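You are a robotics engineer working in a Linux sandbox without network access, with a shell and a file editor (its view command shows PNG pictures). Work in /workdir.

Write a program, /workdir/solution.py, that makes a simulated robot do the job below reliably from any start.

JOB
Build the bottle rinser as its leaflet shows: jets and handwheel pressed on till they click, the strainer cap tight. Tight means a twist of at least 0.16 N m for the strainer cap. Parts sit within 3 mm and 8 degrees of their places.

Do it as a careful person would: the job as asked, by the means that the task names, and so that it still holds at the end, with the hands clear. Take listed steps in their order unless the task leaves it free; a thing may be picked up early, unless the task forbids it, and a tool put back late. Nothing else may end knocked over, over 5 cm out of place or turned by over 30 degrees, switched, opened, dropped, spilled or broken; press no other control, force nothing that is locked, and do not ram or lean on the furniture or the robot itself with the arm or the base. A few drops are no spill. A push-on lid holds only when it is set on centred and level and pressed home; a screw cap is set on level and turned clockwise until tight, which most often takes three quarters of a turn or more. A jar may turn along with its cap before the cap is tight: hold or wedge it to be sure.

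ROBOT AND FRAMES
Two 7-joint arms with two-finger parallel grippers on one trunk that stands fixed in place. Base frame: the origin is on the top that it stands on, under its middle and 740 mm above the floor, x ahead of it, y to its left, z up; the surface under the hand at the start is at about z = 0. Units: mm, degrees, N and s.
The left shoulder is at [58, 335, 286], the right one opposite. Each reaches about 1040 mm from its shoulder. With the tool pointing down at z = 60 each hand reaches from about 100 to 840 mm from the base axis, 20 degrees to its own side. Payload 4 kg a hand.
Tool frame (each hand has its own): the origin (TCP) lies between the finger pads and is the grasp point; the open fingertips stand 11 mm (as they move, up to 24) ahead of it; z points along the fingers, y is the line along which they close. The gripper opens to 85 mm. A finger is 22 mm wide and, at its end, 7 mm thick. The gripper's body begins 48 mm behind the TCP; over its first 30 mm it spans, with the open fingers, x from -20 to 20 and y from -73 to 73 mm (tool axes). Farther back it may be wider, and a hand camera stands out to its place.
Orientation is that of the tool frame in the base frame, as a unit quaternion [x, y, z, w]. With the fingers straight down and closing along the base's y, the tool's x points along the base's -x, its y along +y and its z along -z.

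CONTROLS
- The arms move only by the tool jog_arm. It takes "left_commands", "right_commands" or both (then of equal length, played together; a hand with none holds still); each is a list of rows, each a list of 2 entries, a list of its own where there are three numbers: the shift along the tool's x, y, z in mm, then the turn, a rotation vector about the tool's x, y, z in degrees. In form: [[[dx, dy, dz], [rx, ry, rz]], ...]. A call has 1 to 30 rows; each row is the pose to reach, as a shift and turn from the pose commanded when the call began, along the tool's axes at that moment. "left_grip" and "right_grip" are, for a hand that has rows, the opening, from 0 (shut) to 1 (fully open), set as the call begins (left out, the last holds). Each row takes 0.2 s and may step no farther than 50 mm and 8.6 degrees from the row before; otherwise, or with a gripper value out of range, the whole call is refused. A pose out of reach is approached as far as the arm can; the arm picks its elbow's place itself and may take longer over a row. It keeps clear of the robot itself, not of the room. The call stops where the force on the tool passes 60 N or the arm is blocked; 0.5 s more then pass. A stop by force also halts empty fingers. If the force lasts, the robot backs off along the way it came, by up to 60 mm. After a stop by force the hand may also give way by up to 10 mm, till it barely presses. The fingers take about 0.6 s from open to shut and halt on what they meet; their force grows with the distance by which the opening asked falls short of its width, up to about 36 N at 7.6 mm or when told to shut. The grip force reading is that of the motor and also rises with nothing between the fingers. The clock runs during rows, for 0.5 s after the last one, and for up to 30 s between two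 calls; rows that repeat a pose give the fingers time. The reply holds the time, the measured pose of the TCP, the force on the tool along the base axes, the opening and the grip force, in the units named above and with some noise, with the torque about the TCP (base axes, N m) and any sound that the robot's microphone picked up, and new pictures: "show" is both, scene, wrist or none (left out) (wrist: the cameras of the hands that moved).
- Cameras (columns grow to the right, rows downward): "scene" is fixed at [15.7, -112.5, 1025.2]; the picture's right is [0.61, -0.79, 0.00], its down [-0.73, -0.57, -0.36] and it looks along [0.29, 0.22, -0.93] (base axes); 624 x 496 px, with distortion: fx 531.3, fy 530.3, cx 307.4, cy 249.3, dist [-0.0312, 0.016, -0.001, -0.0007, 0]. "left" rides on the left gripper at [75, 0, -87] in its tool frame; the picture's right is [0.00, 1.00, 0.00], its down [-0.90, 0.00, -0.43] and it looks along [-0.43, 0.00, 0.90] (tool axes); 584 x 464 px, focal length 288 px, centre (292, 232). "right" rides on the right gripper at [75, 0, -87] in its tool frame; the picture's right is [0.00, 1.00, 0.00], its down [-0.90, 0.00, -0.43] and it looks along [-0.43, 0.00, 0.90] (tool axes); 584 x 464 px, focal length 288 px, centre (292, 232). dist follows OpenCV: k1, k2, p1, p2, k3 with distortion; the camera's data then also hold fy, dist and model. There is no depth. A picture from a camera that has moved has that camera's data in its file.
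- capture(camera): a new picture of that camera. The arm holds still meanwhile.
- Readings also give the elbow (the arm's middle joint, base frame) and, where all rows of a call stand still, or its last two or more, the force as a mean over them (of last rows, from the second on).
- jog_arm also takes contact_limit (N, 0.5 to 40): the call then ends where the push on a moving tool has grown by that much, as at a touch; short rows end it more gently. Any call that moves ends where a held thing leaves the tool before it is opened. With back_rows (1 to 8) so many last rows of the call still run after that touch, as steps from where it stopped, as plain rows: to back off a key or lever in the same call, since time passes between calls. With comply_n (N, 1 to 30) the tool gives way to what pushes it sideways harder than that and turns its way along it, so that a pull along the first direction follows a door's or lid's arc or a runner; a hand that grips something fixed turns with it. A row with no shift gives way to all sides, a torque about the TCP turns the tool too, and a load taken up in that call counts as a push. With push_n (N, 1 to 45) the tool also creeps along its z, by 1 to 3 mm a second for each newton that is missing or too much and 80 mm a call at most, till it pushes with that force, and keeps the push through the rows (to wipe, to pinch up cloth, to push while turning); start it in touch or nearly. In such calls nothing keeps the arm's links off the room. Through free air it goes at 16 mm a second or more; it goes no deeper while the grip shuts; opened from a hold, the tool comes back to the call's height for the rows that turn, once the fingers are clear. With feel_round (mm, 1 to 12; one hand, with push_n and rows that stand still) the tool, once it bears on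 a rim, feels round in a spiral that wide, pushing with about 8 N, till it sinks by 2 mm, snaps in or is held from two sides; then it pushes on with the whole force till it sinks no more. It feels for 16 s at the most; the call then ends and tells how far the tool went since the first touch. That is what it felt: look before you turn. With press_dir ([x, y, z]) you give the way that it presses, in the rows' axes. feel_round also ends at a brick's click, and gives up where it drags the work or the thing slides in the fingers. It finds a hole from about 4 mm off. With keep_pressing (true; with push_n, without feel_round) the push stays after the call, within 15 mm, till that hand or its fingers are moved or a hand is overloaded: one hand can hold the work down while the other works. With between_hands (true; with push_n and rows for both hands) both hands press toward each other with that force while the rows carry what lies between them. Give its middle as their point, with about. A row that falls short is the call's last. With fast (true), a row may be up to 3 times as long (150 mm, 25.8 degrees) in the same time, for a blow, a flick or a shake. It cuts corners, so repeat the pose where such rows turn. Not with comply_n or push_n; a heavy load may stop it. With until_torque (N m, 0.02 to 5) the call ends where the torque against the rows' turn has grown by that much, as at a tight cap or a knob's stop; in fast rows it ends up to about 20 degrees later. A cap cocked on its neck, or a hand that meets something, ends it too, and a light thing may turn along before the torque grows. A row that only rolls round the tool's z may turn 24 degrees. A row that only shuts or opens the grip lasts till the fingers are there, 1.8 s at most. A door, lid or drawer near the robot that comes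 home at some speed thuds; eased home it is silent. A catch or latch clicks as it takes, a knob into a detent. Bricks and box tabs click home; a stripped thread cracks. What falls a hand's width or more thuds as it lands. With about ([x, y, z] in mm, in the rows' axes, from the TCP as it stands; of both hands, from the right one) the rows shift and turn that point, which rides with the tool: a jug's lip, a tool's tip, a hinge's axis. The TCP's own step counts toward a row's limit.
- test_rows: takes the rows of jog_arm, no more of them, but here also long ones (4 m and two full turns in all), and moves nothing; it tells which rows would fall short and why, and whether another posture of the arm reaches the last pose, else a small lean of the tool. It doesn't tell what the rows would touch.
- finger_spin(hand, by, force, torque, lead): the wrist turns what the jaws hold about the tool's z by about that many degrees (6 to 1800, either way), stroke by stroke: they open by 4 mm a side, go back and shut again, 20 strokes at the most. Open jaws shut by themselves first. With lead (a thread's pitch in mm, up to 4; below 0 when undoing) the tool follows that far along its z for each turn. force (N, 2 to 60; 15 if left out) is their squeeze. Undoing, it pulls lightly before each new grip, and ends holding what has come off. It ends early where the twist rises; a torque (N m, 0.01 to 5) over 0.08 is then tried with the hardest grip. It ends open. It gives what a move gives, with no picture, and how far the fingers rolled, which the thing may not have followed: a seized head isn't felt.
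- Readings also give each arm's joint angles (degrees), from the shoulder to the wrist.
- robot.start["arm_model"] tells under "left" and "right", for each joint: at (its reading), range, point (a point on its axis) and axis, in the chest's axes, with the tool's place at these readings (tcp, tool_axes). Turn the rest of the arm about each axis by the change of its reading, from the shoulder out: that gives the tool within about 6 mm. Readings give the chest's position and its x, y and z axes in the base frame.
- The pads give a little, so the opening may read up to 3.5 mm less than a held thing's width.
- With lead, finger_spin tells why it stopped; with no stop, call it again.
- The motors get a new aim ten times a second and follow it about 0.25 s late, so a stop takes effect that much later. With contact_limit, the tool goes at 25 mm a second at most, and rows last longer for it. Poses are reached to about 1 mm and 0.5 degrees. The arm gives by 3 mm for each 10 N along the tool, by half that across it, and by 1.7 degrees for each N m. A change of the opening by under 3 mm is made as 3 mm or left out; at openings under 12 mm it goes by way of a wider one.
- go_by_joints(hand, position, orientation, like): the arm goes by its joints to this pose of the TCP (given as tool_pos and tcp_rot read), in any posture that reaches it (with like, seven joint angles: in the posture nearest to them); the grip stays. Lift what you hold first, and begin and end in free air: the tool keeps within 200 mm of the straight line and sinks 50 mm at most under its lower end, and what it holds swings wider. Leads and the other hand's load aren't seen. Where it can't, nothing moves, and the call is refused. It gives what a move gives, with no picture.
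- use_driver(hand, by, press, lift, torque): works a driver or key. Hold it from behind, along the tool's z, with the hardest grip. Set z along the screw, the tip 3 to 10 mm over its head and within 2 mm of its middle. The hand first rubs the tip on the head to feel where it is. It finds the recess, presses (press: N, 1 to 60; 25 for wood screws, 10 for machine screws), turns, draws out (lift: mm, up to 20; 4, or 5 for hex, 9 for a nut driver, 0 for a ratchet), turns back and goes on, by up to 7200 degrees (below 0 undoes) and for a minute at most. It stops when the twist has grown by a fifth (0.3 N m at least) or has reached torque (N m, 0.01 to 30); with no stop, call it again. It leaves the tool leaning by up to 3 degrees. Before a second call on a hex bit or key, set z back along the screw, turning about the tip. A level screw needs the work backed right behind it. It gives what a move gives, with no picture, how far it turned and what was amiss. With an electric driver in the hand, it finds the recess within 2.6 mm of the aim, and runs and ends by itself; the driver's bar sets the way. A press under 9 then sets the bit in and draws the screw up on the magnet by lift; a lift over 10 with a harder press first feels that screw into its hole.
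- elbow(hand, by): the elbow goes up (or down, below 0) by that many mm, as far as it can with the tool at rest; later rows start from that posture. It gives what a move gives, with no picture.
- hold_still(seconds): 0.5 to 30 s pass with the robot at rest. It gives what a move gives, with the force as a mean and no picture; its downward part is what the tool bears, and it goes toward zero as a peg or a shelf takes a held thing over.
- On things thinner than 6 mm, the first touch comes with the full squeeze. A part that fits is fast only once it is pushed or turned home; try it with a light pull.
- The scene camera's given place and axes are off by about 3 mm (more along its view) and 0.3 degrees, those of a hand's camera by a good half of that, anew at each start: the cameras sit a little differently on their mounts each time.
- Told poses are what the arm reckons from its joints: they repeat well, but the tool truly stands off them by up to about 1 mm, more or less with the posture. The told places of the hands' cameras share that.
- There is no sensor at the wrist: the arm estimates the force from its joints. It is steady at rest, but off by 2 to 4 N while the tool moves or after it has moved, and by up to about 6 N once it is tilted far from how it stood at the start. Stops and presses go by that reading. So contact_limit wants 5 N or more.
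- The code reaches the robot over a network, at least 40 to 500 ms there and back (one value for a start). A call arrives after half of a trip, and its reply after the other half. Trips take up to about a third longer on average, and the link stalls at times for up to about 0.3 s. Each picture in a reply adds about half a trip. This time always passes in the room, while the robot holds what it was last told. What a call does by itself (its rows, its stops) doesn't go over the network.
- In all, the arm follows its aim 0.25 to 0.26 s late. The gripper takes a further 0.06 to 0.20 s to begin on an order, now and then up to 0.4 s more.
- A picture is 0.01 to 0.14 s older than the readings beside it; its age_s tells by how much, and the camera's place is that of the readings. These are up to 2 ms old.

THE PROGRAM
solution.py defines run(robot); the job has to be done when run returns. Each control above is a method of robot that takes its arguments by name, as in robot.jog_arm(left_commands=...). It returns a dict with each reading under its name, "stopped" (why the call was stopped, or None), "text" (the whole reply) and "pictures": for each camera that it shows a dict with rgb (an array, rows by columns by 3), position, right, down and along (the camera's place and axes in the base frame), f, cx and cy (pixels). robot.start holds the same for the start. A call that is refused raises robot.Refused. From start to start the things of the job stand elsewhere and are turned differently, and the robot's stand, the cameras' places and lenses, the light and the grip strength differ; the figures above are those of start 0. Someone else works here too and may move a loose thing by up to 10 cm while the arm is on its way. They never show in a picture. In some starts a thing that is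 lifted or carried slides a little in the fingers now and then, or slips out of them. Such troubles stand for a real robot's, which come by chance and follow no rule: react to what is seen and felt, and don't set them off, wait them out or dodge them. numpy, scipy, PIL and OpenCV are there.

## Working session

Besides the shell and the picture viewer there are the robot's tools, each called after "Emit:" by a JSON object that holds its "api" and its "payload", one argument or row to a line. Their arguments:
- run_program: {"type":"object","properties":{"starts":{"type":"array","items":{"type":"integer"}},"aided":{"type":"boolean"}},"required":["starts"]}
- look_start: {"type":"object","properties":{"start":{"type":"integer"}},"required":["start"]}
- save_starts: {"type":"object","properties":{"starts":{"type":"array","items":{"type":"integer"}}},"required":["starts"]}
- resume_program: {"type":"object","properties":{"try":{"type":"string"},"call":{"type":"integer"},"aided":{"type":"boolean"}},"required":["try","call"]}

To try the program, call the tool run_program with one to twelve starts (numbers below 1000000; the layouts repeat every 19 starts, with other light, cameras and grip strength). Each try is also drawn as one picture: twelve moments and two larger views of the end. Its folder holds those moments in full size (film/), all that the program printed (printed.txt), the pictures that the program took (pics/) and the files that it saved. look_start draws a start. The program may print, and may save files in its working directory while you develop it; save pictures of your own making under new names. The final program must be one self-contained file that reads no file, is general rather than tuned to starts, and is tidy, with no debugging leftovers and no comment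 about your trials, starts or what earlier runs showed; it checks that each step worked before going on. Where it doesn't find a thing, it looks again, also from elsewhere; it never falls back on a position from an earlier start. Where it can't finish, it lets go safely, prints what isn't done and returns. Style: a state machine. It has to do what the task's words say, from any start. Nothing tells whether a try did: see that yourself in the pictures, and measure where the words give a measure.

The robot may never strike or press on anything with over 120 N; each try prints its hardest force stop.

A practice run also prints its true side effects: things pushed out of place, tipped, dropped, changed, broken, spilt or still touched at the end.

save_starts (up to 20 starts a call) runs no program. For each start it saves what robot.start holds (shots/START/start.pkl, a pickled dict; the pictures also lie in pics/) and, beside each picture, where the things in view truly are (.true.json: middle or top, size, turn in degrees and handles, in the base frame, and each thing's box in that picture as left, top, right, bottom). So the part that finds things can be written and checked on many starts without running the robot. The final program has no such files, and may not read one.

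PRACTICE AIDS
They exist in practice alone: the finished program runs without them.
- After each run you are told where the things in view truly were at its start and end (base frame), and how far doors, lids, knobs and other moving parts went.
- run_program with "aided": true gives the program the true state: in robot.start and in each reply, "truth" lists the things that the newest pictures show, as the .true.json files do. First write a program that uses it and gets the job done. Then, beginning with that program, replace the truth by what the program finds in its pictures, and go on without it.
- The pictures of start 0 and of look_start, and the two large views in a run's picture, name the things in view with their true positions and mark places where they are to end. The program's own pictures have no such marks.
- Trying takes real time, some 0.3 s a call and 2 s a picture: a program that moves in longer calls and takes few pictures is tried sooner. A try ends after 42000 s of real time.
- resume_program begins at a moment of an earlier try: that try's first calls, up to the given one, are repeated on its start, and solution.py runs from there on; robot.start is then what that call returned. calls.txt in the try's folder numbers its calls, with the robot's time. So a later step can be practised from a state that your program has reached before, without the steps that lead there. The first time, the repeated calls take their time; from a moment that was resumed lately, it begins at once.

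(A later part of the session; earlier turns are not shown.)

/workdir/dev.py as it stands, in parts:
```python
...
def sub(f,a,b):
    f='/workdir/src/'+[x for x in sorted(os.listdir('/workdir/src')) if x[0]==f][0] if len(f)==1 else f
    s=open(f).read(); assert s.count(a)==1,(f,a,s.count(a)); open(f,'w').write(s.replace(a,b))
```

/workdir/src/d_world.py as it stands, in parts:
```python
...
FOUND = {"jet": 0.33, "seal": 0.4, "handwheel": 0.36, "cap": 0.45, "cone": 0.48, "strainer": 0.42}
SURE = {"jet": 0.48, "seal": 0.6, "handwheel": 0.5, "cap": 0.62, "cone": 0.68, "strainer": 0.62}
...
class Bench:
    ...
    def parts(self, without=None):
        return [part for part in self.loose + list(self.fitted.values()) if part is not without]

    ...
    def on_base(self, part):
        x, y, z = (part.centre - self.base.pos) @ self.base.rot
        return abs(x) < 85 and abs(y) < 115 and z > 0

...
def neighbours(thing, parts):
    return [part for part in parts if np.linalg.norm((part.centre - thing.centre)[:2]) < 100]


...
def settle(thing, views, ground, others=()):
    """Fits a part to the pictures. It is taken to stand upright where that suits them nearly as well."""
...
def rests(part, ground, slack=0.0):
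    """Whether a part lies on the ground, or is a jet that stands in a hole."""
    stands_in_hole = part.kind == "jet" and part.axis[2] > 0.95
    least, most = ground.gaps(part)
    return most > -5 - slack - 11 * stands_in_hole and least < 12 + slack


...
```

```bash
cd /workdir && ls runs | tail -20 && cat lg && cat mk && cat dev.py && B=1 W=200 ./lg 025_start1900 0 400 | head -120
```

```text
016_start3
016_start4
016_start8
017_start3
018_start3
019_start3
020_start3
021_start3
022_start10
022_start11
022_start13
022_start6
022_start9
023_start1900
023_start1902
023_start1914
023_start1915
023_start1918
024_start1900
025_start1900
#!/bin/bash
# lg RUN from to : compact log;  B=1 brief (no jogs without stops, no base lines)
d=/workdir/runs/$1; [ -d $d ] || d=$(ls -d /workdir/runs/$1* | head -1)
awk -v a=${2:-0} -v b=${3:-99999} '$1>=a && $1<=b' $d/log.txt | grep -v "^ *[0-9]* *[0-9.]*       go_ [lr]  \[.*w [0-9.]* $" | sed -e "s/'contact_limit': /cl/; s/'[a-z]*_grip': /grip/; s/ (\(left\|right\) hand)//; s/the force on the tool changed by.*/touch/; s/the [a-z]* tool went since the first touch/went/; s/it sank and bears.*/sank/; s/the held thing left the tool.*/LEFT/; s/stopped in row/row/; s/   */ /g; s/^ //" | { if [ -n "$B" ]; then grep -v "jog [lr].* w [0-9.]* $" | grep -v " base True\| update {} [0-9.]*s$\| CHOOSE \| CARRY \| INSPECT \| RECOVER "; else cat; fi; } | cut -d' ' -f1,3- | cut -c1-${W:-170}
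#!/bin/bash
cd /workdir
if [ "$1" = final ]; then cat src/*.py > solution.py; else cat src/*.py devwrap.py > solution.py; fi
python3 -m py_compile solution.py && wc -l solution.py
import pickle,time,glob,json,sys
from tools import *
import os
for f in sorted(glob.glob('/workdir/src/*.py')): exec(compile(open(f).read(),f,'exec'))
np.set_printoptions(precision=2,suppress=True,linewidth=170)
def load(f):
    V,T=pickle.load(open(f,'rb')); M={h:np.zeros(6) for h in HANDS}; out=[]
    for v in V:
        w=View(v['pic'],M[v['hand']],np.array(v['pos']),Rotation.from_quat(v['quat']).as_matrix(),v['w']); w.name=v['name']; w.hand=v['hand']; w.pic=v['pic']; out.append(w)
    return out,T,M
KN={'cup seal':'seal','neck cone':'cone','mesh strainer':'strainer','spray jet':'jet','strainer cap':'cap','valve handwheel':'handwheel'}
def draw(view,things,box=None,s=4,half=None,margin=2.0,gamma=0.8):
    im=(255*(bgr(view.pic)/255.)**gamma).astype(np.uint8)
    if half:
        c=view.project(things[0].centre); box=(int(c[0])-half,int(c[1])-half,int(c[0])+half,int(c[1])+half)
    if box is None: box=(0,0,im.shape[1],im.shape[0])
    M=np.array([[s,0,-box[0]*s+(s-1)/2],[0,s,-box[1]*s+(s-1)/2]],float)
    im=cv2.warpAffine(im,M,((box[2]-box[0])*s,(box[3]-box[1])*s),flags=cv2.INTER_CUBIC)
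    for t in things:
        for u in view.trace(t,margin=margin)[1]:
            p=M@np.r_[u,1]; cv2.circle(im,(int(p[0]*8),int(p[1]*8)),8 if s>1 else 4,(255,0,255) if t.kind!='handwheel' else (0,255,0),-1,cv2.LINE_AA,3)
    return im
def ringfit(pairs,kind,place,r,z,shape,reach=1.5,free=(1,1,1,1)):
    # pairs: (view,thing); returns refined x,y,z,r of one edge circle
    x=np.array([place[0],place[1],place[2]+z,r],float)
    for it in range(5):
        A=[];b=[];w=[]
        for v,t in pairs:
            ring0,sp=Lathe.circle(r,z,1.5)
            vis=shape.visible(ring0,(v.pos-t.pos)@t.rot-place)
            P=t.at(x[:3]+x[3]*sp); k=vis&v.shows(P)
            if k.sum()<4: continue
            P=P[k]; sp=sp[k]; uv=v.project(P)
            n=unit(v.project(P+0.1*np.cross(UP,sp)@t.rot.T)-uv)[:,::-1]*(1,-1)
            off,cl=v.edges(kind,uv,n,reach)
            J=[np.sum((v.project(P+0.01*d@t.rot.T)-uv)*n,1)*100 for d in (np.eye(3)[0],np.eye(3)[1],UP,sp)]
            A.append(np.stack(J,1)*free); b.append(off); w.append(cl)
        if not A: return None
        A,b,w=map(np.concatenate,(A,b,w)); ww=w/(1+(b/0.8)**2)**2
        x+=np.linalg.solve(A.T*ww@A+np.eye(4)*0.5,A.T*ww@b)
    return x.round(2).tolist(), len(b), round(float(w.mean()),2), round(float(np.median(np.abs(b[w>0.3]))),2)
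def calib(V,T):
    c=[t for t in T if t['name']=='rinser base'][0]['centre']
    for h in HANDS:
        b=fit(Thing('base',[c[0]-11,c[1],38],np.eye(3)),[v for v in V if v.hand==h and v.name=='base'],[20,20,3,.05,.05,5],(6,6,4,4,3,3,2,2,2,2),calibrate=True)
    for v in V: v.refresh()
    return b
class Run:
    """Recorded run: views by call number."""
    def __init__(s,name):
        s.dir=sorted(glob.glob(f'/workdir/runs/{name}*'))[0] if not os.path.isdir(name) else name
        s.start,s.calls=pickle.load(open(s.dir+'/calls.pkl','rb'))
        s.mount={h:np.zeros(6) for h in HANDS}
        files=sorted([f for f in glob.glob(s.dir+'/pics/*.png') if not os.path.basename(f).startswith('000_')],key=lambda f:int(os.path.basename(f).split('_')[0]))
        s.files=dict(zip([i+1 for i,c in enumerate(s.calls) if c[0]=='capture'],files))
        for l in open(s.dir+'/log.txt'):
            m=re.search(r'^ *(\d+).*calibrated \d+ \[(.*?)\] \[(.*?)\]',l)
            if m:
                h=s.calls[int(m[1])-1][1]['camera']
                s.mount[h][:]=np.r_[np.array(m[2].replace(',',' ').split(),float),np.radians(np.array(m[3].split(','),float))]
    def reading(s,n):
        for i in range(n-1,-1,-1):
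            r=s.calls[i][2]
            if isinstance(r,dict) and 'left_tool_pos' in r: return r
        return s.start
    def truth(s,n): return s.calls[n-1][2].get('truth',[])
    def view(s,n):
        name,k,r=s.calls[n-1]; assert name=='capture',name
        h=k['camera']; p=dict(r['pictures'][h]); p['rgb']=cv2.imread(s.files[n])[:,:,::-1]
        q=s.reading(n)
        C=np.stack([p[k] for k in('right','down','along')],1); rot=Rotation.from_matrix(C@np.array([[0,-0.9028,-0.43],[1,0,0],[0,-0.43,0.9028]]).T).as_matrix()
        v=View(p,s.mount[h],p['position']-rot@(75.05,0.2,-87.7),rot,q[h+'_gripper_width'])
        v.pic=p; v.hand=h; v.n=n
        return v
def heldthing(kind,pos,pitch): return Thing(kind,pos,frame(np.array([np.sin(np.radians(pitch)),0,-np.cos(np.radians(pitch))])))
class Stop(Exception): pass
class Replay:
    class Refused(Exception): pass
    def __init__(s,run,until=10**9): s.run=run; s.start=run.start; s.n=0; s.until=until
    def __getattr__(s,name):
        def call(**k):
            if s.n>=s.until: raise Stop()
            nm,kk,r=s.run.calls[s.n]; s.n+=1
            if nm!=name: print('DIVERGED at',s.n,name,'recorded',nm); raise Stop()
            if isinstance(r,str): raise s.Refused(r)
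            r=dict(r)
            if name=='capture':
                h=kk['camera']; r['pictures']={h:dict(r['pictures'][h],rgb=cv2.imread(s.run.files[s.n])[:,:,::-1])}
            return r
        return call
def replay(name,until):
    R=Run(name); J=Job(Replay(R,until))
    try: J.run()
    except Stop: pass
    return J,R
def topview(J,views=(),s=1):
    h=J.bench.terrain().heights
    im=cv2.applyColorMap(np.clip(h*2.5,0,255).astype(np.uint8),cv2.COLORMAP_TURBO)
    im[J.bench.barred]//=2
    return np.ascontiguousarray(im[::-1,::-1][100:500,100:800])
def sub(f,a,b):
    f='/workdir/src/'+[x for x in sorted(os.listdir('/workdir/src')) if x[0]==f][0] if len(f)==1 else f
    s=open(f).read(); assert s.count(a)==1,(f,a,s.count(a)); open(f,'w').write(s.replace(a,b))
0 SURVEY left None None
40 calibrated 5 [ 0.1 -0.2 1.3] [0.14, 0.04, 0.02] [327.4 0.2 37.9]
52 calibrated 5 [ 1.1 -1.8 -0.4] [-0.19, 0.13, -0.04] [327.1 -1.7 38.2]
52 update {} 35.6s ('jet', [445, -182, 57], 0.75) ('jet', [335, -300, 22], 0.68) ('jet', [383, -303, 22], 0.63) ('jet', [514, 29, 11], 0.54) ('seal', [249, 339, 16], 0.96) ('seal', [333, 366, 5], 0.94
57 PICK right handwheel [-42.9 -87.7]
57 part [266.1 -40.2 48.5] 0.67 err [ 0.1 -0.2 -0.5] tilt 178/180 setbacks 0 | grasp ('9.4', 'movi', 53.6, 'lean 37', '[2.8 0. 9.4]') 7.2s
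66 held [ 2.4 -0.3 9.8] pitch -140.1 d [-0.5 -0.3 -0.4] 0.1 score 0.52 err [ 0.3 1.2 -0.4] tilt 178/180 0.0s
66 SET_DOWN right handwheel [-42.9 -87.7]
68 go_ r [295.3, -165.8, 158.9] F [-1.0, -0.2, 0.4] w 28.0 ['stopped: LEFT
68 !! TROUBLE stopped: LEFT
71 held [ 2.4 -0.3 9.8] pitch -140.1 d [0. 0. 0.] 0.0 score 0.00 err [ 33.3 -7.1 139.3] tilt 149/180 0.1s
71 !! TROUBLE the handwheel isn't in the fingers
72 SEARCH right handwheel [-42.9 -87.7]
80 update {} 0.7s ('jet', [446, -182, 57], 0.74) ('jet', [336, -300, 22], 0.69) ('jet', [383, -303, 22], 0.65) ('jet', [514, 29, 11], 0.54) ('seal', [249, 339, 16], 0.96) ('seal', [333, 366, 5], 0.94)
84 PICK right handwheel [-42.9 -87.7]
84 part [ 254.5 -162.1 22.9] 0.64 err [ 0.5 0.9 -0.1] tilt 176/180 setbacks 0 | grasp ('8.8', 'movi', 53.6, 'lean 36', '[-2.8 -0. 8.6]') 10.3s
94 held [-2.8 -0.2 9.1] pitch 140.0 d [ 0.1 -0.2 -0.1] 0.0 score 0.48 err [-0.6 1.7 0.1] tilt 176/180 0.0s
94 SET_DOWN right handwheel [-42.9 -87.7]
97 held [-2.5 -0.2 9.6] pitch 140.0 d [0.4 0. 0.5] 0.0 score 0.67 err [-0.4 0.3 -0.8] tilt 90/93 0.0s
99 jog r {cl6} [274.1, -428.4, 25.5] F [-1.2, -0.4, 1.4] w 35.6 ['row 6: touch
105 PICK right handwheel [-42.9 -87.7]
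105 part [ 259. -430.2 6. ] 0.51 err [ -0. -3.2 -12. ] tilt 90/90 setbacks 1 | grasp ('7.3', 'movi', 53.6, 'lean 19', '[-20.5 -0. 15.3]') 1.6s
114 held [-22.1 -0.3 14.1] pitch 110.0 d [-2.3 -0.3 -0.9] 0.2 score 0.62 err [ 3.3 0.8 -12. ] tilt 90/90 0.0s
114 SET_DOWN right handwheel [-42.9 -87.7]
116 go_ r [263.3, -429.3, 108.0] F [-1.1, -0.3, 0.4] w 28.0 ['stopped: LEFT
116 !! TROUBLE stopped: LEFT
119 held [-22.1 -0.3 14.1] pitch 110.0 d [0. 0. 0.] 0.0 score 0.00 err [-153. -56.6 95.8] tilt 69/180 0.1s
119 !! TROUBLE the handwheel isn't in the fingers
120 SEARCH right handwheel [-42.9 -87.7]
128 update {} 0.3s ('jet', [446, -182, 57], 0.74) ('jet', [336, -300, 22], 0.7) ('jet', [383, -303, 22], 0.65) ('jet', [514, 29, 11], 0.54) ('seal', [249, 339, 16], 0.96) ('seal', [333, 366, 5], 0.94)
132 PICK right handwheel [-42.9 -87.7]
132 part [ 413.4 -372. 11.7] 0.67 err [0.4 1. 0.7] tilt 177/180 setbacks 0 | grasp ('9.4', 'movi', 53.6, 'lean 41', '[-2.8 0. 9.4]') 5.7s
142 held [-3. -0.1 10. ] pitch 139.9 d [-0.4 -0.1 0.4] 0.1 score 0.56 err [0.9 0.3 1.4] tilt 177/180 0.0s
142 SET_DOWN right handwheel [-42.9 -87.7]
145 held [-2.8 -0.1 10.3] pitch 139.9 d [0.2 0. 0.3] 0.0 score 0.59 err [0.3 0.7 0.3] tilt 90/89 0.0s
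147 jog r {cl6} [353.0, -413.3, 26.7] F [-1.3, 0.7, 2.6] w 36.0 ['row 6: touch
154 PICK right handwheel [-42.9 -87.7]
154 part [ 342.3 -427.7 18.4] 0.70 err [0.3 0.3 0.4] tilt 90/90 setbacks 1 | grasp ('3.9', 'seat', 53.6, 'lean 39', '[-12.3 0. 30. ]') 1.2s
164 held [-13.5 0.2 31.3] pitch 50.0 d [-1.6 0.2 1.2] 0.1 score 0.53 err [1. 1.6 0.9] tilt 90/90 0.0s
165 REFUSED go_by_joints it found no way there; nothing moved
167 INSERT right handwheel [-42.9 -87.7]
168 held [-13.4 0.3 31.3] pitch 50.0 d [0. 0.1 0. ] 0.1 score 0.45 err [ 0.7 0.8 -1.2] tilt 0/1 0.0s
170 held [-13.1 0.5 31.7] pitch 50.0 d [0.3 0.2 0.4] 0.0 score 0.51 err [-0.1 1.2 -1.6] tilt 0/0 0.0s
172 ENGAGE right handwheel [-42.9 -87.7]
175 jog r {'push_n': 38} [298.6, -95.3, 61.2] F [4.1, 6.4, 37.7] w 35.1 ['heard: snap']
176 LEAVE right handwheel [-42.9 -87.7]
178 EXAMINE right handwheel [-42.9 -87.7]
182 seated [ 0.7 -0.3 1. ] tilt 1.1 score 0.76 err [0. 0.4 0.9] tilt 1/0 0.1s
182 FINISH right handwheel [-42.9 -87.7]
```

```bash
cd /workdir && cat src/b_shapes.py
```

```text
# ---------------------------------------------------------------- shapes

class Lathe:
    """A body of revolution about z.

    A profile row is (radius, height, weight of the edge there, colour of the face that follows),
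    going round counterclockwise.
    """

    def __init__(self, profile):
        self.rz = np.array([row[:2] for row in profile], float)
        self.edge_weights = [row[2] for row in profile]
        self.colours = [row[3] for row in profile]
        self.radius, self.height = self.rz.max(0)
        self.middle = np.array([0.0, 0.0, self.height / 2])
        solid = np.zeros((int(self.height * 4) + 9, int(self.radius * 4) + 9), np.uint8)
        cv2.fillPoly(solid, [np.round(self.rz * 4 + 4).astype(np.int32)], 1)
        solid[:, :4] = solid[:, 4:5]
        self.solid = cv2.erode(solid, np.ones((3, 3), np.uint8)) > 0
        self.skin = self.faces(1.2)[0]
        self.seen = {}

    def sides(self):
        for a, b, colour in zip(self.rz, np.roll(self.rz, -1, 0), self.colours):
            if a[0] + b[0] > 0:
                yield a, b, unit((b[1] - a[1], a[0] - b[0])), colour

    @staticmethod
    def circle(r, z, step):
        count = max(8, 4 * int(np.ceil(np.pi * r / 2 / step)))
        spokes = heading(np.arange(count) * 360.0 / count)
        return r * spokes + z * UP, spokes

    def faces(self, step):
        points, normals, colours = [], [], []
        for a, b, normal, colour in self.sides():
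            count = int(np.ceil(np.linalg.norm(b - a) / step))
            for r, z in a + (np.arange(count)[:, None] + 0.5) / count * (b - a):
                ring, spokes = self.circle(r, z, step)
                points.append(ring)
                normals.append(normal[0] * spokes + normal[1] * UP)
                colours += [colour] * len(ring)
        return np.concatenate(points), np.concatenate(normals), np.array(colours)

    def visible(self, points, eye):
        reach = np.arange(1.0, np.hypot(2 * self.radius, self.height), 1.0)
        path = points[:, None] + unit(eye - points)[:, None] * reach[:, None]
        row = np.clip(np.round(path[..., 2] * 4 + 4).astype(int), 0, self.solid.shape[0] - 1)
        col = np.clip(np.round(np.hypot(path[..., 0], path[..., 1]) * 4 + 4).astype(int), 0, self.solid.shape[1] - 1)
        return ~self.solid[row, col].any(1)

    def trace(self, eye):
        """The edges and coloured faces that an eye in the x-z plane sees."""
        step = 2.5
        points, tangents, weights = [], [], []
        for (r, z), weight in zip(self.rz, self.edge_weights):
            if weight:
                ring, spokes = self.circle(r, z, min(step, r / 3))
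                points.append(ring)
                tangents.append(np.cross(UP, spokes))
                weights.append(np.full(len(ring), weight))
        for a, b, normal, _ in self.sides():
            count = int(round(np.linalg.norm(b - a) / step))
            if normal[0] < 0.1 or not count:
                continue
            r, z = (a + (np.arange(count)[:, None] + 0.5) / count * (b - a)).T
            cosine = (r - normal[1] * (eye[2] - z) / normal[0]) / max(eye[0], 1e-6)
            keep = np.abs(cosine) < 1
            for sign in (-1, 1):
                spokes = heading(sign * np.degrees(np.arccos(cosine[keep])))
                points.append(r[keep, None] * spokes + z[keep, None] * UP)
                tangents.append(normal[0] * UP - normal[1] * spokes)
                weights.append(np.ones(len(spokes)))
        points, tangents, weights = map(np.concatenate, (points, tangents, weights))
        keep = self.visible(points, eye)
        spots, normals, colours = self.faces(4.0)
        facing = np.sum(normals * unit(eye - spots), 1)
        shown = (facing > 0.4) & (colours != "")
        shown[shown] = self.visible(spots[shown], eye)
        return points[keep], tangents[keep], weights[keep], spots[shown], colours[shown]

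    def outline(self, eye):
        """Edge points, their tangents and weights, then face points and their colours."""
        offset = eye - self.middle
        key = int(round(angle(offset, UP) / 2)), int(round(6 * np.log(np.linalg.norm(offset))))
        if key not in self.seen:
            tilt = np.radians(2.0 * key[0])
            self.seen[key] = self.trace(self.middle + np.exp(key[1] / 6) * np.array([np.sin(tilt), 0, np.cos(tilt)]))
        points, tangents, weights, spots, colours = self.seen[key]
        spin = frame(UP, eye).T
        return points @ spin, tangents @ spin, weights, spots @ spin, colours


class Wire:
    """A shape made of straight edges, with bodies of revolution standing on it."""

    def __init__(self, corners, step, posts=()):
        corners = np.array(corners, float)
        points, tangents = [], []
        for a, b in zip(corners, np.roll(corners, -1, 0)):
            count = int(np.linalg.norm(b - a) / step)
            points.append(a + (np.arange(count)[:, None] + 0.5) / count * (b - a))
            tangents.append(np.tile(unit(b - a), (count, 1)))
        self.corners, self.posts = corners, posts
        self.points, self.tangents = np.concatenate(points), np.concatenate(tangents)
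        self.middle = corners.mean(0)

    def outline(self, eye):
        found = [(self.points, self.tangents, np.full(len(self.points), 0.5 if self.posts else 1.0))]
        for post, place in self.posts:
            points, tangents, weights = post.outline(eye - place)[:3]
            found.append((points + place, tangents, weights))
        return tuple(map(np.concatenate, zip(*found))) + (np.zeros((0, 3)), np.array([]))


def rectangle(dx, dy, z=0.0):
    return [(-dx, -dy, z), (dx, -dy, z), (dx, dy, z), (-dx, dy, z)]


# The base's frame lies in the middle of its plate's top, the board's in the middle of its top.
PLATE_Z, RACK_Z, BOARD_Z = 38.0, 28.0, 12.0
BOSS = Lathe([(0, 0, 0, ""), (9, 0, 0.5, ""), (9, 11.7, 0.5, ""), (8, 12.2, 0, ""), (4.1, 12.2, 1, ""), (4.1, 2, 0, ""),
              (0, 2, 0, "")])
HOUSING = Lathe([(0, 0, 0, ""), (19.1, 0, 0.5, ""), (19.1, 11.5, 0.5, ""), (12.7, 12, 0, ""), (12.7, 21.4, 0.7, ""),
                 (12, 22.4, 0, ""), (10.2, 22.4, 0.7, ""), (10.2, 4, 0, ""), (0, 4, 0, "")])
STEM = Lathe([(0, 0, 0, ""), (3.5, 0, 0.5, ""), (3.5, 9.7, 1, ""), (0, 9.7, 0, "")])
BOSS_PLACES = [np.array([x, y, 0.0]) for x in (42.95, -42.95) for y in (70.75, -15.15)]
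HOUSING_PLACE = np.array([44.85, -87.7, 0.0])
STEM_PLACE = np.array([-42.85, -87.7, 10.0])


def base_shape(fitted=()):
    """The base with parts (shape, place) fitted on it; each stands in for what it covers."""
    bare = [(BOSS, place) for place in BOSS_PLACES] + [(HOUSING, HOUSING_PLACE), (STEM, STEM_PLACE)]
    posts = {tuple(place[:2]): (shape, place) for shape, place in [*bare, *fitted]}
    return Wire(rectangle(81.5, 112.4, -1.5), 4.0, list(posts.values()))


SHAPES = {
    "strainer": Lathe([(5.6, 0, 1, "pale"), (9, 0, 1, ""), (9, 3.7, 0.5, ""), (8.6, 3.7, 0, "dim"), (8.6, 30.3, 0, ""),
                       (9, 30.3, 0.5, ""), (9, 34, 1, "pale"), (5.6, 34, 1, "dim")]),
    "cap": Lathe([(13.5, 0, 1, ""), (17.2, 0, 1, "dark"), (17.2, 26, 0.7, ""), (15.3, 28, 0.4, "plain"), (0, 28, 0, ""),
                  (0, 24, 0, "dark"), (13.5, 24, 0, "dark")]),
    "handwheel": Lathe([(3.5, 0, 0.3, "red"), (9.5, 0, 0.6, "red"), (9.5, 10, 0, "red"), (17.3, 10, 1, "red"),
                        (17.3, 22, 1, "red"), (0, 22, 0, ""), (0, 11, 0, ""), (3.5, 11, 0, "")]),
    "seal": Lathe([(10.4, 0, 0, "blue"), (16.2, 0, 0, ""), (16.7, 0.4, 1, "blue"), (17, 8.5, 1, ""), (16.4, 9, 0, "blue"),
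                   (10.4, 9, 0, ""), (9.3, 8.1, 0.5, "blue"), (9.4, 1.5, 0.4, "")]),
    "cone": Lathe([(9.2, 0, 0.3, "white"), (17.3, 0, 0.7, "white"), (26, 12.5, 0.2, "white"), (26, 28, 1, "white"),
                   (23, 28, 1, ""), (23, 14, 0, ""), (15.5, 5, 0, ""), (9.2, 5, 0.7, "")]),
    "jet": Lathe([(0, 0, 0, ""), (3.6, 0, 0.3, ""), (3.6, 11, 0, "grey"), (12, 11, 1, "grey"), (12, 14, 0.7, "grey"),
                  (9.5, 15.5, 0, "grey"), (6.5, 15.5, 0, "grey"), (6.5, 67, 1, "orange"), (6.9, 74.5, 0, "orange"),
                  (2.6, 80, 0.7, ""), (0, 80, 0, "")]),
    "base": base_shape(),
    "board": Wire(rectangle(130, 350), 10.0),
    "leaflet": Wire([(0, -210, 2), (188, -210, 262), (188, 210, 262), (0, 210, 2)], 8.0),
}


class Thing:
    """A shape at a pose."""

    def __init__(self, kind, pos, rot, shape=None):
        self.kind, self.shape = kind, shape or SHAPES[kind]
        self.pos, self.rot = np.array(pos, float), np.array(rot, float)
        self.score, self.setbacks = 0.0, 0

    @classmethod
    def about(cls, kind, centre, axis):
        return cls(kind, centre - SHAPES[kind].middle[2] * axis, frame(axis))

    @property
    def axis(self):
        return self.rot[:, 2]

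    @property
    def centre(self):
        return self.at(self.shape.middle)

    def at(self, local):
        return self.pos + np.asarray(local, float) @ self.rot.T

    def moved(self, pos, rot):
        return Thing(self.kind, pos + rot @ self.pos, rot @ self.rot, self.shape)

    def seen_from(self, pos, rot):
        return self.moved(-pos @ rot, rot.T)

    def shifted(self, shift):
        return Thing(self.kind, self.pos + shift, self.rot, self.shape)

    def flipped(self):
        return Thing.about(self.kind, self.centre, -self.axis)

    def hides(self, points, eye):
        """Which points a part hides from an eye, taking it as a row of balls."""
        height = self.shape.height
        radius = 8.0 if self.kind == "jet" else self.shape.radius + 1
        heights = np.linspace(min(radius, height / 2), max(height - radius, height / 2), int(height / radius) + 1)
        balls = self.pos + heights[:, None] * self.axis
        return (segment_distance(balls[:, None], eye, points) < radius).any(0)

    def outline(self, eye):
        points, tangents, weights, spots, colours = self.shape.outline((eye - self.pos) @ self.rot)
        return self.at(points), tangents @ self.rot.T, weights, self.at(spots), colours


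def finger_reach(width):
    """How far the fingertips stand ahead of the TCP at an opening."""
    return np.sqrt(57.5 ** 2 - (width / 2 - 5.7) ** 2) - 33.0


def finger_boxes(width, opened=None):
    """Boxes (low and high corner, tool frame) round pads, fingers and links, from one opening to a wider one."""
    opened = opened or width
    tip, inner, outer = finger_reach(width), width / 2, opened / 2
    boxes = [((-11, inner, tip - 37.5), (11, outer + 7.5, tip)),
             ((-8, outer + 7.5, tip - 37.5), (8, outer + 13, tip - 8)),
             ((-15, inner, tip - 48), (15, outer + 22, tip - 37.5)),
             ((-19, min(inner, 10), -50), (19, outer + 36, tip - 45)),
             ((-20, 0, -98), (20, max(68, outer + 32), -50))]
    boxes += [((lo[0], -hi[1], lo[2]), (hi[0], -lo[1], hi[2])) for lo, hi in boxes]
    return np.array(boxes, float)


WRIST_BOXES = np.array([((-35, -35, -200), (35, 35, -98)), ((-57, -19, -123), (-30, 19, -84)),
                        ((60, -16, -118), (97, 16, -82)), ((35, -46, -172), (82, 46, -143))], float)
```

```bash
cd /workdir && python3 - <<'E'
from dev import sub
sub('d','''            again = settle(part, seeing, ground, neighbours(part, self.parts(part)))
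''','''            again = settle(part, seeing, ground, neighbours(part, self.parts(part)))
            again.score *= self.on_base(again) or rests(again, ground, 2.0)
''')
E
B=1 W=190 ./lg 023_start1918 55 175 | head -70; sed -n 120,132p runs/023_start1918/calls.txt | cut -c1-150
```

```text
56 PICK right strainer [ 44.9 -87.7]
56 part [ 240.3 -202.1 29.1] 0.71 err [0.3 0.9 0.1] tilt 0/0 setbacks 0 | grasp ('0.9', 'seat', 35.6, 'lean 19', '[-8.2 0. 46.2]') 4.1s
65 held [-7.7 -0.6 46.5] pitch 21.5 d [-0.2 -0.6 -0.1] 1.8 score 0.83 err [ 1. 0.8 -0.2] tilt 2/0 0.0s
67 INSERT right strainer [ 44.9 -87.7]
68 held [-8. -0.5 46.4] pitch 21.9 d [-0.3 0.1 -0.1] 0.5 score 0.72 err [-0.5 1.8 -0.1] tilt 0/1 0.0s
70 held [-6.6 -0.5 46.9] pitch 19.3 d [ 1.3 -0. 0.5] 2.6 score 0.74 err [-0. 1. 0.1] tilt 2/2 0.0s
72 jog r {cl7} [363.8, -82.4, 106.1] F [-0.6, -1.4, -0.9] w 16.4 ['row 7: touch
72 ENGAGE right strainer [ 44.9 -87.7]
73 jog r {'push_n': 9, 'feel_round': 4} [365.7, -84.5, 93.4] F [-1.0, 0.1, 0.4] w 16.4 ['went: [1.7, -2.2, -12.5]', 'row 8: sank
74 LEAVE right strainer [ 44.9 -87.7]
76 EXAMINE right strainer [ 44.9 -87.7]
80 seated [-1. 1.3 16.3] tilt 1.9 score 0.41 err [-2. 2.7 7.8] tilt 2/6 0.1s
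80 SEARCH right strainer [ 44.9 -87.7]
88 update {} 10.5s ('jet', [506, 94, 9], 0.5) ('jet', [500, -159, 12], 0.5) ('seal', [103, 246, 4], 0.92) ('seal', [391, 328, 17], 0.92) ('seal', [380, -162, 17], 0.96) ('seal', [258, 355, 1
92 PICK right strainer [ 44.9 -87.7]
92 part [378.4 -86.1 67.4] 0.67 err [5.4 2.9 2.4] tilt 16/6 setbacks 0 | grasp ('0.6', 'seat', 35.6, 'lean 6', '[-4.2 0. 46.5]') 0.7s
101 held [-18.9 0.1 40.9] pitch 39.3 d [-14.6 0.1 -6.1] 29.5 score 0.49 err [7.3 6.6 6.1] tilt 45/3 0.3s
103 INSERT right strainer [ 44.9 -87.7]
104 held [-19.4 -0.5 40.5] pitch 38.7 d [-0.5 -0.6 -0.4] 0.8 score 0.42 err [-8. 9.8 -2.1] tilt 0/47 0.2s
106 held [-19.5 -0.8 40.4] pitch 38.6 d [-0. -0.2 -0. ] 0.2 score 0.48 err [-7.8 9.5 -2.3] tilt 1/47 0.2s
108 ENGAGE right strainer [ 44.9 -87.7]
108 LEAVE right strainer [ 44.9 -87.7]
110 EXAMINE right strainer [ 44.9 -87.7]
114 seated [-0.6 -1.1 19.1] tilt 17.1 score 0.50 err [-45.3 50. 54.3] tilt 17/90 0.1s
114 SEARCH right strainer [ 44.9 -87.7]
122 update {} 6.1s ('jet', [505, 94, 10], 0.5) ('jet', [500, -159, 12], 0.5) ('seal', [103, 246, 4], 0.92) ('seal', [391, 328, 17], 0.92) ('seal', [380, -163, 17], 0.96) ('seal', [258, 355, 
126 PICK right strainer [ 44.9 -87.7]
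126 part [ 418. -132.6 18.5] 0.60 err [-2. 1.4 -1.5] tilt 89/90 setbacks 0 | grasp None 0.7s
126 !! TROUBLE no grasp for the strainer
131 PICK right strainer [ 44.9 -87.7]
131 part [ 419.5 -132.4 21. ] 0.62 err [-0.5 1.6 1. ] tilt 89/90 setbacks 1 | grasp None 0.7s
131 !! TROUBLE no grasp for the strainer
137 PICK left strainer [ 44.9 -87.7]
137 part [ 420.9 -133.1 20. ] 0.62 err [ 0.9 0.9 -0. ] tilt 89/90 setbacks 2 | grasp None 0.6s
137 !! TROUBLE no grasp for the strainer
143 PICK right strainer [ 44.9 -87.7]
143 part [ 419.4 -133.7 27.2] 0.63 err [-0.6 0.3 7.2] tilt 86/90 setbacks 3 | grasp ('37.3', 'seat', 27.6, 'lean 28', '[-16.7 0. 37.6]') 1.0s
151 !! TROUBLE the fingers didn't close on the strainer alone
157 PICK right strainer [ 44.9 -87.7]
157 part [ 420.6 -132.8 25.4] 0.55 err [0.6 1.2 5.4] tilt 83/90 setbacks 4 | grasp ('35.3', 'movi', 27.6, 'lean 30', '[-18.5 0. 23.6]') 1.7s
167 held [-20.6 -0. 10.5] pitch 120.3 d [ -1.8 -0. -13.4] 30.0 score 0.41 err [-1.3 5.2 53.7] tilt 123/90 0.2s
167 !! TROUBLE the strainer isn't in the fingers
168 SEARCH right strainer [ 44.9 -87.7]
120 327.2 s capture
121 329.4 s go_by_joints
122 329.9 s capture
123 338.1 s go_by_joints
124 338.5 s capture
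125 340.7 s go_by_joints
126 341.1 s capture
127 345.6 s jog_arm
128 347.1 s go_by_joints
129 347.5 s capture
130 349.7 s go_by_joints
131 350.2 s capture
132 354.6 s jog_arm
```

```bash
cd /workdir && sed -i "s/^ONLY=.*/ONLY=('strainer',)/; s/^PRE=.*/PRE=()/" devwrap.py && ./mk
```

```text
2241 solution.py
```

Emit:
{"api": "resume_program", "payload": {
  "try": "023_start1918",
  "call": 127,
  "aided": true
}}

```text
start 1918: the program ran to its end; ended at 554 s after 58 calls; force stops 0; side effects: none; picture: runs/026_start1918/film.png
truly, at the start (base frame, mm): cup seal middle [258.0, 355.0, 14.0], turned -64.0 degrees; neck cone middle [245.0, 202.0, 26.0], turned 144.0 degrees; neck cone middle [330.0, 158.0, 26.0], turned -78.0 degrees; cup seal middle [390.0, 328.0, 17.0], turned -150.0 degrees; neck cone middle [475.0, 321.0, 26.0], turned -68.0 degrees; cup seal middle [381.0, -163.0, 17.0], turned -157.0 degrees; neck cone middle [446.0, 195.0, 26.0], turned -86.0 degrees; spray jet middle [503.0, 94.0, 10.0], turned -5.0 degrees; spray jet middle [501.0, -159.0, 10.0], turned -7.0 degrees; spray jet middle [324.0, -306.0, 22.0], turned -102.0 degrees; spray jet middle [384.0, -267.0, 22.0], turned 143.0 degrees; strainer cap middle [432.0, -377.0, 18.0], turned 8.0 degrees; rinser leaflet middle [616.0, -28.0, 133.0], turned -91.0 degrees; rinser base middle [338.0, 0.0, 36.0], turned -90.0 degrees; yellow parts board middle [347.0, 0.0, 14.0], turned -90.0 degrees; blue work t-shirt middle [355.0, 567.0, 44.0], its own corners (two of the hem, then the upper outer ends) [[450.0, 577.0, 5.0], [345.0, 548.0, 2.0], [435.0, 697.0, 12.0], [425.0, 508.0, 1.0]], the middle of its top edge [244.0, 600.0, 5.0], 12% lying open
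truly, at the end (base frame, mm): cup seal middle [258.0, 355.0, 14.0], turned -64.0 degrees; neck cone middle [245.0, 202.0, 26.0], turned 144.0 degrees; cup seal middle [102.0, 247.0, 5.0], turned -20.0 degrees; neck cone middle [330.0, 158.0, 26.0], turned -78.0 degrees; cup seal middle [390.0, 328.0, 17.0], turned -150.0 degrees; neck cone middle [475.0, 321.0, 26.0], turned -68.0 degrees; cup seal middle [381.0, -164.0, 17.0], turned -158.0 degrees; neck cone middle [446.0, 195.0, 26.0], turned -86.0 degrees; mesh strainer middle [420.0, -134.0, 20.0], turned 0.0 degrees; spray jet middle [503.0, 94.0, 10.0], turned -5.0 degrees; spray jet middle [501.0, -159.0, 10.0], turned -7.0 degrees; spray jet middle [310.0, -304.0, 22.0], turned 176.0 degrees; spray jet middle [392.0, -255.0, 22.0], turned 61.0 degrees; strainer cap middle [432.0, -377.0, 18.0], turned 8.0 degrees; valve handwheel middle [187.0, -168.0, 11.0], turned -155.0 degrees; rinser leaflet middle [616.0, -28.0, 133.0], turned -91.0 degrees
survey: no free way to the pose
Traceback (most recent call last):
  File "solution.py", line 2236, in run
    job.run()
    ~~~~~~~^^
  File "solution.py", line 1601, in run
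    state = getattr(self, state.name.lower())()
  File "solution.py", line 2203, in g
    try: return f(s)
                ~^^^
  File "solution.py", line 1878, in inspect
    self.bench.update(views, part.centre)
    ~~~~~~~~~~~~~~~~~^^^^^^^^^^^^^^^^^^^^
  File "solution.py", line 2194, in g
    t0=time.process_time(); r=f(*a,**k); after(r,time.process_time()-t0,*a); return r
                              ~^^^^^^^^
  File "solution.py", line 694, in update
    doubtful += [part] * (again.score > FOUND[part.kind])
                ~~~~~~~^~~~~~~~~~~~~~~~~~~~~~~~~~~~~~~~~~
TypeError: can't multiply sequence by non-int of type 'numpy.bool'

calls 58 t 553.1 real 200 cpu 60 {'survey': 2, 'recover': 1, 'choose': 2, 'inspect': 1}
```

```bash
cd /workdir && python3 - <<'E'
from dev import sub
sub('d','''            again.score *= self.on_base(again) or rests(again, ground, 2.0)
''','''            if not (self.on_base(again) or rests(again, ground, 2.0)):
                again.score = 0.0
''')
sub('d','''            if again.score < SURE[part.kind]:
                self.loose.remove(part)
                doubtful += [part] * (again.score > FOUND[part.kind])
''','''            if again.score < SURE[part.kind]:
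                self.loose.remove(part)
                doubtful += [part] if again.score > FOUND[part.kind] else []
''')
E
./mk; head -30 runs/026_start1918/log.txt | cut -c1-220; grep -n "\] \* (" src/*.py
```

```text
2242 solution.py
   0    0.0 SURVEY left None None
   0    0.0 !! TROUBLE no free way to the pose
   0    0.0 RECOVER right None None
   1  348.1       jog r  [358.9, -130.2, 179.6] F [-1.4, -0.7, -0.6] w 26.7 
   1  348.1 CHOOSE right None None
   1  348.1 SURVEY right None None
   2  350.6       go_ r  [352.1, -205.1, 250.2] F [-1.6, 0.2, -0.6] w 26.7 
   3  355.6       go_ r  [330.0, -429.6, 300.2] F [-2.3, -0.8, -1.2] w 26.7 
   4  356.8       jog l {'left_grip': 1.0} [330.1, 429.8, 299.9] F [-0.9, -1.9, 0.7] w 85.3 
   5  359.1       go_ l  [349.3, 466.8, 211.4] F [-2.0, -2.4, 1.6] w 85.3 
   7  362.8       go_ l  [209.6, 372.1, 212.1] F [-1.0, -0.4, -0.9] w 85.3 
   9  366.3       go_ l  [349.6, 255.9, 211.4] F [0.4, -0.5, 0.3] w 85.3 
  11  371.3       go_ l  [159.8, 166.6, 211.4] F [0.7, -0.9, 3.9] w 85.3 
  13  374.6       go_ l  [349.3, 56.7, 211.8] F [-0.2, -0.1, 0.4] w 85.3 
  15  378.3       go_ l  [178.9, -3.4, 211.8] F [1.2, -0.2, 1.4] w 85.3 
  17  385.1       go_ l  [330.2, 429.7, 300.2] F [-1.4, -2.7, -0.4] w 85.3 
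  18  386.8       jog r {'right_grip': 1.0} [330.0, -429.7, 300.1] F [-2.5, -0.7, -1.2] w 85.3 
  19  393.2       go_ r  [349.3, -391.6, 211.6] F [-0.8, 0.3, 0.3] w 85.3 
  21  397.0       go_ r  [200.2, -293.6, 211.4] F [-0.3, 0.6, 0.0] w 85.3 
  23  400.2       go_ r  [350.1, -182.1, 211.3] F [-2.1, -0.6, 0.2] w 85.3 
  25  403.6       go_ r  [159.0, -148.3, 214.7] F [-1.7, -0.5, -0.4] w 85.3 
  27  407.8       go_ r  [349.5, 18.3, 211.5] F [-2.2, -0.3, 0.2] w 85.3 
  29  410.9       go_ r  [178.9, 21.6, 215.1] F [0.1, 0.4, -0.7] w 85.3 
  31  420.6       go_ r  [298.3, 3.0, 158.4] F [-1.1, -0.2, -0.1] w 85.3 
  33  427.0       go_ r  [328.7, 32.4, 158.5] F [-1.7, 0.6, -0.8] w 85.3 
  35  441.9       go_ r  [317.5, -3.5, 161.6] F [-0.8, 0.9, -1.4] w 85.3 
  37  448.3       go_ r  [337.4, -9.5, 199.1] F [-1.6, -0.3, -0.7] w 85.3 
  38  453.2       go_ r  [358.0, -14.2, 156.9] F [-3.3, -0.6, -2.1] w 85.3 
  40  458.4       go_ r  [318.3, -25.0, 158.6] F [-1.3, 0.4, -0.7] w 85.3 
  41  458.4    calibrated 5 [-0.7 -1.1  0.1] [0.31, 0.37, 0.34] [327.2   0.2  38.4]
src/a_geom.py:124:        centres = start + share[:, None] * (end - start)
src/b_shapes.py:69:            cosine = (r - normal[1] * (eye[2] - z) / normal[0]) / max(eye[0], 1e-6)
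src/c_vision.py:111:        normals = unit(self.project(points + 0.1 * tangents) - uv)[:, ::-1] * (1, -1)
src/c_vision.py:118:        across = normals[:, None, ::-1] * (1, -1)
src/d_world.py:248:    scores = sorted(scores + [0.0] * (least - len(scores)), reverse=True)
src/d_world.py:467:    down = unit(-rot[2] * (1, 0, 1))
src/f_task.py:395:        return self.resting_places(kind, lying + [(UP, 0.0)] * (kind != "jet"))
```

Emit:
{"api": "resume_program", "payload": {
  "try": "023_start1918",
  "call": 127,
  "aided": true
}}

```text
start 1918: the program ran to its end; ended at 1130 s after 292 calls; force stops 0; side effects: none; picture: runs/027_start1918/film.png
truly, at the start (base frame, mm): cup seal middle [258.0, 355.0, 14.0], turned -64.0 degrees; neck cone middle [245.0, 202.0, 26.0], turned 144.0 degrees; neck cone middle [330.0, 158.0, 26.0], turned -78.0 degrees; cup seal middle [390.0, 328.0, 17.0], turned -150.0 degrees; neck cone middle [475.0, 321.0, 26.0], turned -68.0 degrees; cup seal middle [381.0, -163.0, 17.0], turned -157.0 degrees; neck cone middle [446.0, 195.0, 26.0], turned -86.0 degrees; spray jet middle [503.0, 94.0, 10.0], turned -5.0 degrees; spray jet middle [501.0, -159.0, 10.0], turned -7.0 degrees; spray jet middle [324.0, -306.0, 22.0], turned -102.0 degrees; spray jet middle [384.0, -267.0, 22.0], turned 143.0 degrees; strainer cap middle [432.0, -377.0, 18.0], turned 8.0 degrees; rinser leaflet middle [616.0, -28.0, 133.0], turned -91.0 degrees; rinser base middle [338.0, 0.0, 36.0], turned -90.0 degrees; yellow parts board middle [347.0, 0.0, 14.0], turned -90.0 degrees; blue work t-shirt middle [355.0, 567.0, 44.0], its own corners (two of the hem, then the upper outer ends) [[450.0, 577.0, 5.0], [345.0, 548.0, 2.0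], [435.0, 697.0, 12.0], [425.0, 508.0, 1.0]], the middle of its top edge [244.0, 600.0, 5.0], 12% lying open
truly, at the end (base frame, mm): cup seal middle [258.0, 355.0, 14.0], turned -64.0 degrees; neck cone middle [245.0, 202.0, 26.0], turned 144.0 degrees; neck cone middle [330.0, 158.0, 26.0], turned -78.0 degrees; cup seal middle [390.0, 328.0, 17.0], turned -150.0 degrees; neck cone middle [475.0, 321.0, 26.0], turned -68.0 degrees; cup seal middle [381.0, -164.0, 17.0], turned -158.0 degrees; neck cone middle [446.0, 195.0, 26.0], turned -86.0 degrees; mesh strainer middle [373.0, -88.0, 55.0], turned -122.0 degrees; spray jet middle [503.0, 94.0, 10.0], turned -5.0 degrees; spray jet middle [501.0, -159.0, 10.0], turned -7.0 degrees; spray jet middle [310.0, -304.0, 22.0], turned 176.0 degrees; spray jet middle [392.0, -255.0, 22.0], turned 61.0 degrees; strainer cap middle [432.0, -377.0, 18.0], turned 8.0 degrees; valve handwheel middle [187.0, -168.0, 11.0], turned -155.0 degrees; blue work t-shirt middle [355.0, 567.0, 44.0], its own corners (two of the hem, then the upper outer ends) [[450.0, 577.0, 5.0], [345.0, 548.0, 2.0], [435.0, 697.0, 12.0], [425.0, 508.0, 1.0]], the middle of its top edge [244.0, 600.0, 5.0], 12% lying open
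survey: no free way to the pose
pick: the strainer isn't in the fingers
pick: the strainer isn't in the fingers
pick: the strainer isn't in the fingers
pick: the fingers didn't close on the strainer alone
pick: the strainer isn't in the fingers
pick: the fingers didn't close on the strainer alone
pick: the strainer isn't in the fingers
the rinser is built
calls 292 t 1129.6 real 1018 cpu 180 {'survey': 2, 'recover': 8, 'choose': 22, 'inspect': 15, 'pick': 11, 'search': 5, 'nudge': 2, 'set_down': 1, 'carry': 1, 'insert': 1, 'engage': 1, 'leave': 1, 'examine': 1, 'finish': 1}
```

```bash
cd /workdir; B=1 W=210 ./lg 027_start1918 54 300 | grep -v "update\|SEARCH"
```

```text
58 PICK right strainer [ 44.9 -87.7]
58 part [ 419.4 -133.8 26.5] 0.62 err [-0.6 0.2 6.5] tilt 86/90 setbacks 0 | grasp ('22.4', 'movi', 27.6, 'lean 19', '[-18.8 -0. 33.2]') 3.1s
68 held [-18.5 0. 33.7] pitch 70.1 d [0. 0. 0.] 0.0 score 0.00 err [ 0.1 -0.5 45.8] tilt 86/90 0.3s
68 !! TROUBLE the strainer isn't in the fingers
85 PICK right strainer [ 44.9 -87.7]
85 part [ 420.4 -132.3 24.4] 0.62 err [0.4 1.7 4.4] tilt 82/90 setbacks 0 | grasp ('37.2', 'movi', 22.6, 'lean 30', '[20.5 0. 23.6]') 1.7s
96 held [20.1 0. 24.2] pitch -89.8 d [0. 0. 0.] 0.0 score 0.08 err [ 0.4 2.3 48.5] tilt 98/90 0.4s
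96 !! TROUBLE the strainer isn't in the fingers
110 PICK right strainer [ 44.9 -87.7]
110 part [ 418.7 -132.9 24. ] 0.67 err [-0.3 1.1 4. ] tilt 86/90 setbacks 0 | grasp ('27.1', 'movi', 22.6, 'lean 20', '[-35.1 -0. 18.8]') 1.8s
120 held [-34.4 0. 21.7] pitch 99.5 d [0. 0. 0.] 0.0 score 0.00 err [-0.5 -0. 45.7] tilt 94/90 0.3s
120 !! TROUBLE the strainer isn't in the fingers
133 PICK right strainer [ 44.9 -87.7]
133 part [ 419.7 -133.5 26.2] 0.61 err [-0.3 0.5 6.2] tilt 84/90 setbacks 0 | grasp ('23.2', 'movi', 22.6, 'lean 17', '[-18.8 0. 33.2]') 3.0s
141 !! TROUBLE the fingers didn't close on the strainer alone
147 PICK right strainer [ 44.9 -87.7]
147 part [ 420.8 -131.9 23. ] 0.61 err [0.8 2.1 3. ] tilt 82/90 setbacks 1 | grasp None 1.0s
147 NUDGE right strainer [ 44.9 -87.7]
164 PICK right strainer [ 44.9 -87.7]
164 part [ 419.3 -134.7 23.3] 0.65 err [-0.7 0.3 3.3] tilt 85/90 setbacks 0 | grasp ('25.9', 'movi', 27.6, 'lean 30', '[20.6 0. 27.8]') 1.6s
174 held [19.7 0. 28.2] pitch -79.5 d [0. 0. 0.] 0.0 score 0.04 err [-1.5 0.5 46.8] tilt 85/90 0.3s
174 !! TROUBLE the strainer isn't in the fingers
187 PICK right strainer [ 44.9 -87.7]
187 part [ 418.9 -135.3 25.3] 0.57 err [-1.1 -0.3 5.3] tilt 82/90 setbacks 0 | grasp ('21.8', 'movi', 27.6, 'lean 15', '[-20.8 0. 33.2]') 3.9s
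195 !! TROUBLE the fingers didn't close on the strainer alone
201 PICK right strainer [ 44.9 -87.7]
201 part [ 419.8 -133.1 22.5] 0.59 err [-0.2 1.9 2.5] tilt 82/90 setbacks 1 | grasp None 1.0s
201 NUDGE right strainer [ 44.9 -87.7]
218 PICK right strainer [ 44.9 -87.7]
218 part [ 411.1 -139.8 23.6] 0.60 err [0.1 1.2 3.6] tilt 82/90 setbacks 0 | grasp ('13.4', 'movi', 22.6, 'lean 10', '[20.1 0. 24.3]') 7.3s
227 held [20.5 -0.3 23.5] pitch -84.0 d [ 0.5 -0.3 -1.1] 3.9 score 0.71 err [0.9 0.3 3.5] tilt 86/90 0.0s
227 SET_DOWN right strainer [ 44.9 -87.7]
230 held [20.5 -0.4 23.3] pitch -84.6 d [-0.1 -0.1 -0.2] 0.6 score 0.67 err [1.7 1.4 2.6] tilt 60/117 0.0s
232 jog r {cl6} [297.5, -190.3, 50.2] F [-1.5, -0.5, 0.2] w 16.8 ['row 7: touch
242 PICK right strainer [ 44.9 -87.7]
242 part [ 287.5 -190.6 22.4] 0.60 err [0.5 1.4 2.4] tilt 89/90 setbacks 0 | grasp ('3.2', 'seat', 35.6, 'lean 28', '[-24.2 0. 34.9]') 3.5s
250 jog r [310.5, -190.6, 76.8] F [-1.1, -0.1, -0.7] w 14.4 ['row 4: LEFT
252 held [-23.8 0. 35.3] pitch 59.8 d [0. 0. 0.] 0.0 score 0.09 err [-0.7 -0.4 45.7] tilt 89/90 0.3s
252 !! TROUBLE the strainer isn't in the fingers
265 PICK right strainer [ 44.9 -87.7]
265 part [ 290.2 -189.6 22.4] 0.61 err [0.2 0.4 2.4] tilt 89/90 setbacks 0 | grasp ('3.2', 'seat', 35.6, 'lean 29', '[-24.2 0. 34.9]') 3.6s
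274 held [-23.5 -0.5 35. ] pitch 60.1 d [ 0.8 -0.5 -0.5] 0.5 score 0.77 err [2.4 1.3 2.1] tilt 90/90 0.0s
275 REFUSED go_by_joints it found no way there; nothing moved
277 INSERT right strainer [ 44.9 -87.7]
278 held [-23.6 -0.7 34.9] pitch 60.7 d [-0.1 -0.1 -0.1] 0.6 score 0.74 err [-0. -1.9 2.7] tilt 0/0 0.0s
280 held [-23.6 -0.6 34.9] pitch 60.9 d [-0. 0. -0.1] 0.2 score 0.82 err [-0.4 -1.7 2.4] tilt 0/0 0.0s
282 jog r {cl7} [383.1, -105.1, 99.5] F [-2.4, 0.0, -0.7] w 16.4 ['row 6: touch
282 ENGAGE right strainer [ 44.9 -87.7]
283 jog r {'push_n': 9, 'feel_round': 4} [385.5, -106.0, 81.5] F [-1.7, -0.6, -0.1] w 16.4 ['went: [2.5, -0.6, -17.7]', 'row 8: sank
284 LEAVE right strainer [ 44.9 -87.7]
286 EXAMINE right strainer [ 44.9 -87.7]
291 seated [-1.2 -0.4 -0.3] tilt 2.4 score 0.79 err [-0.9 0.1 0.3] tilt 2/0 0.3s
291 FINISH right strainer [ 44.9 -87.7]
```

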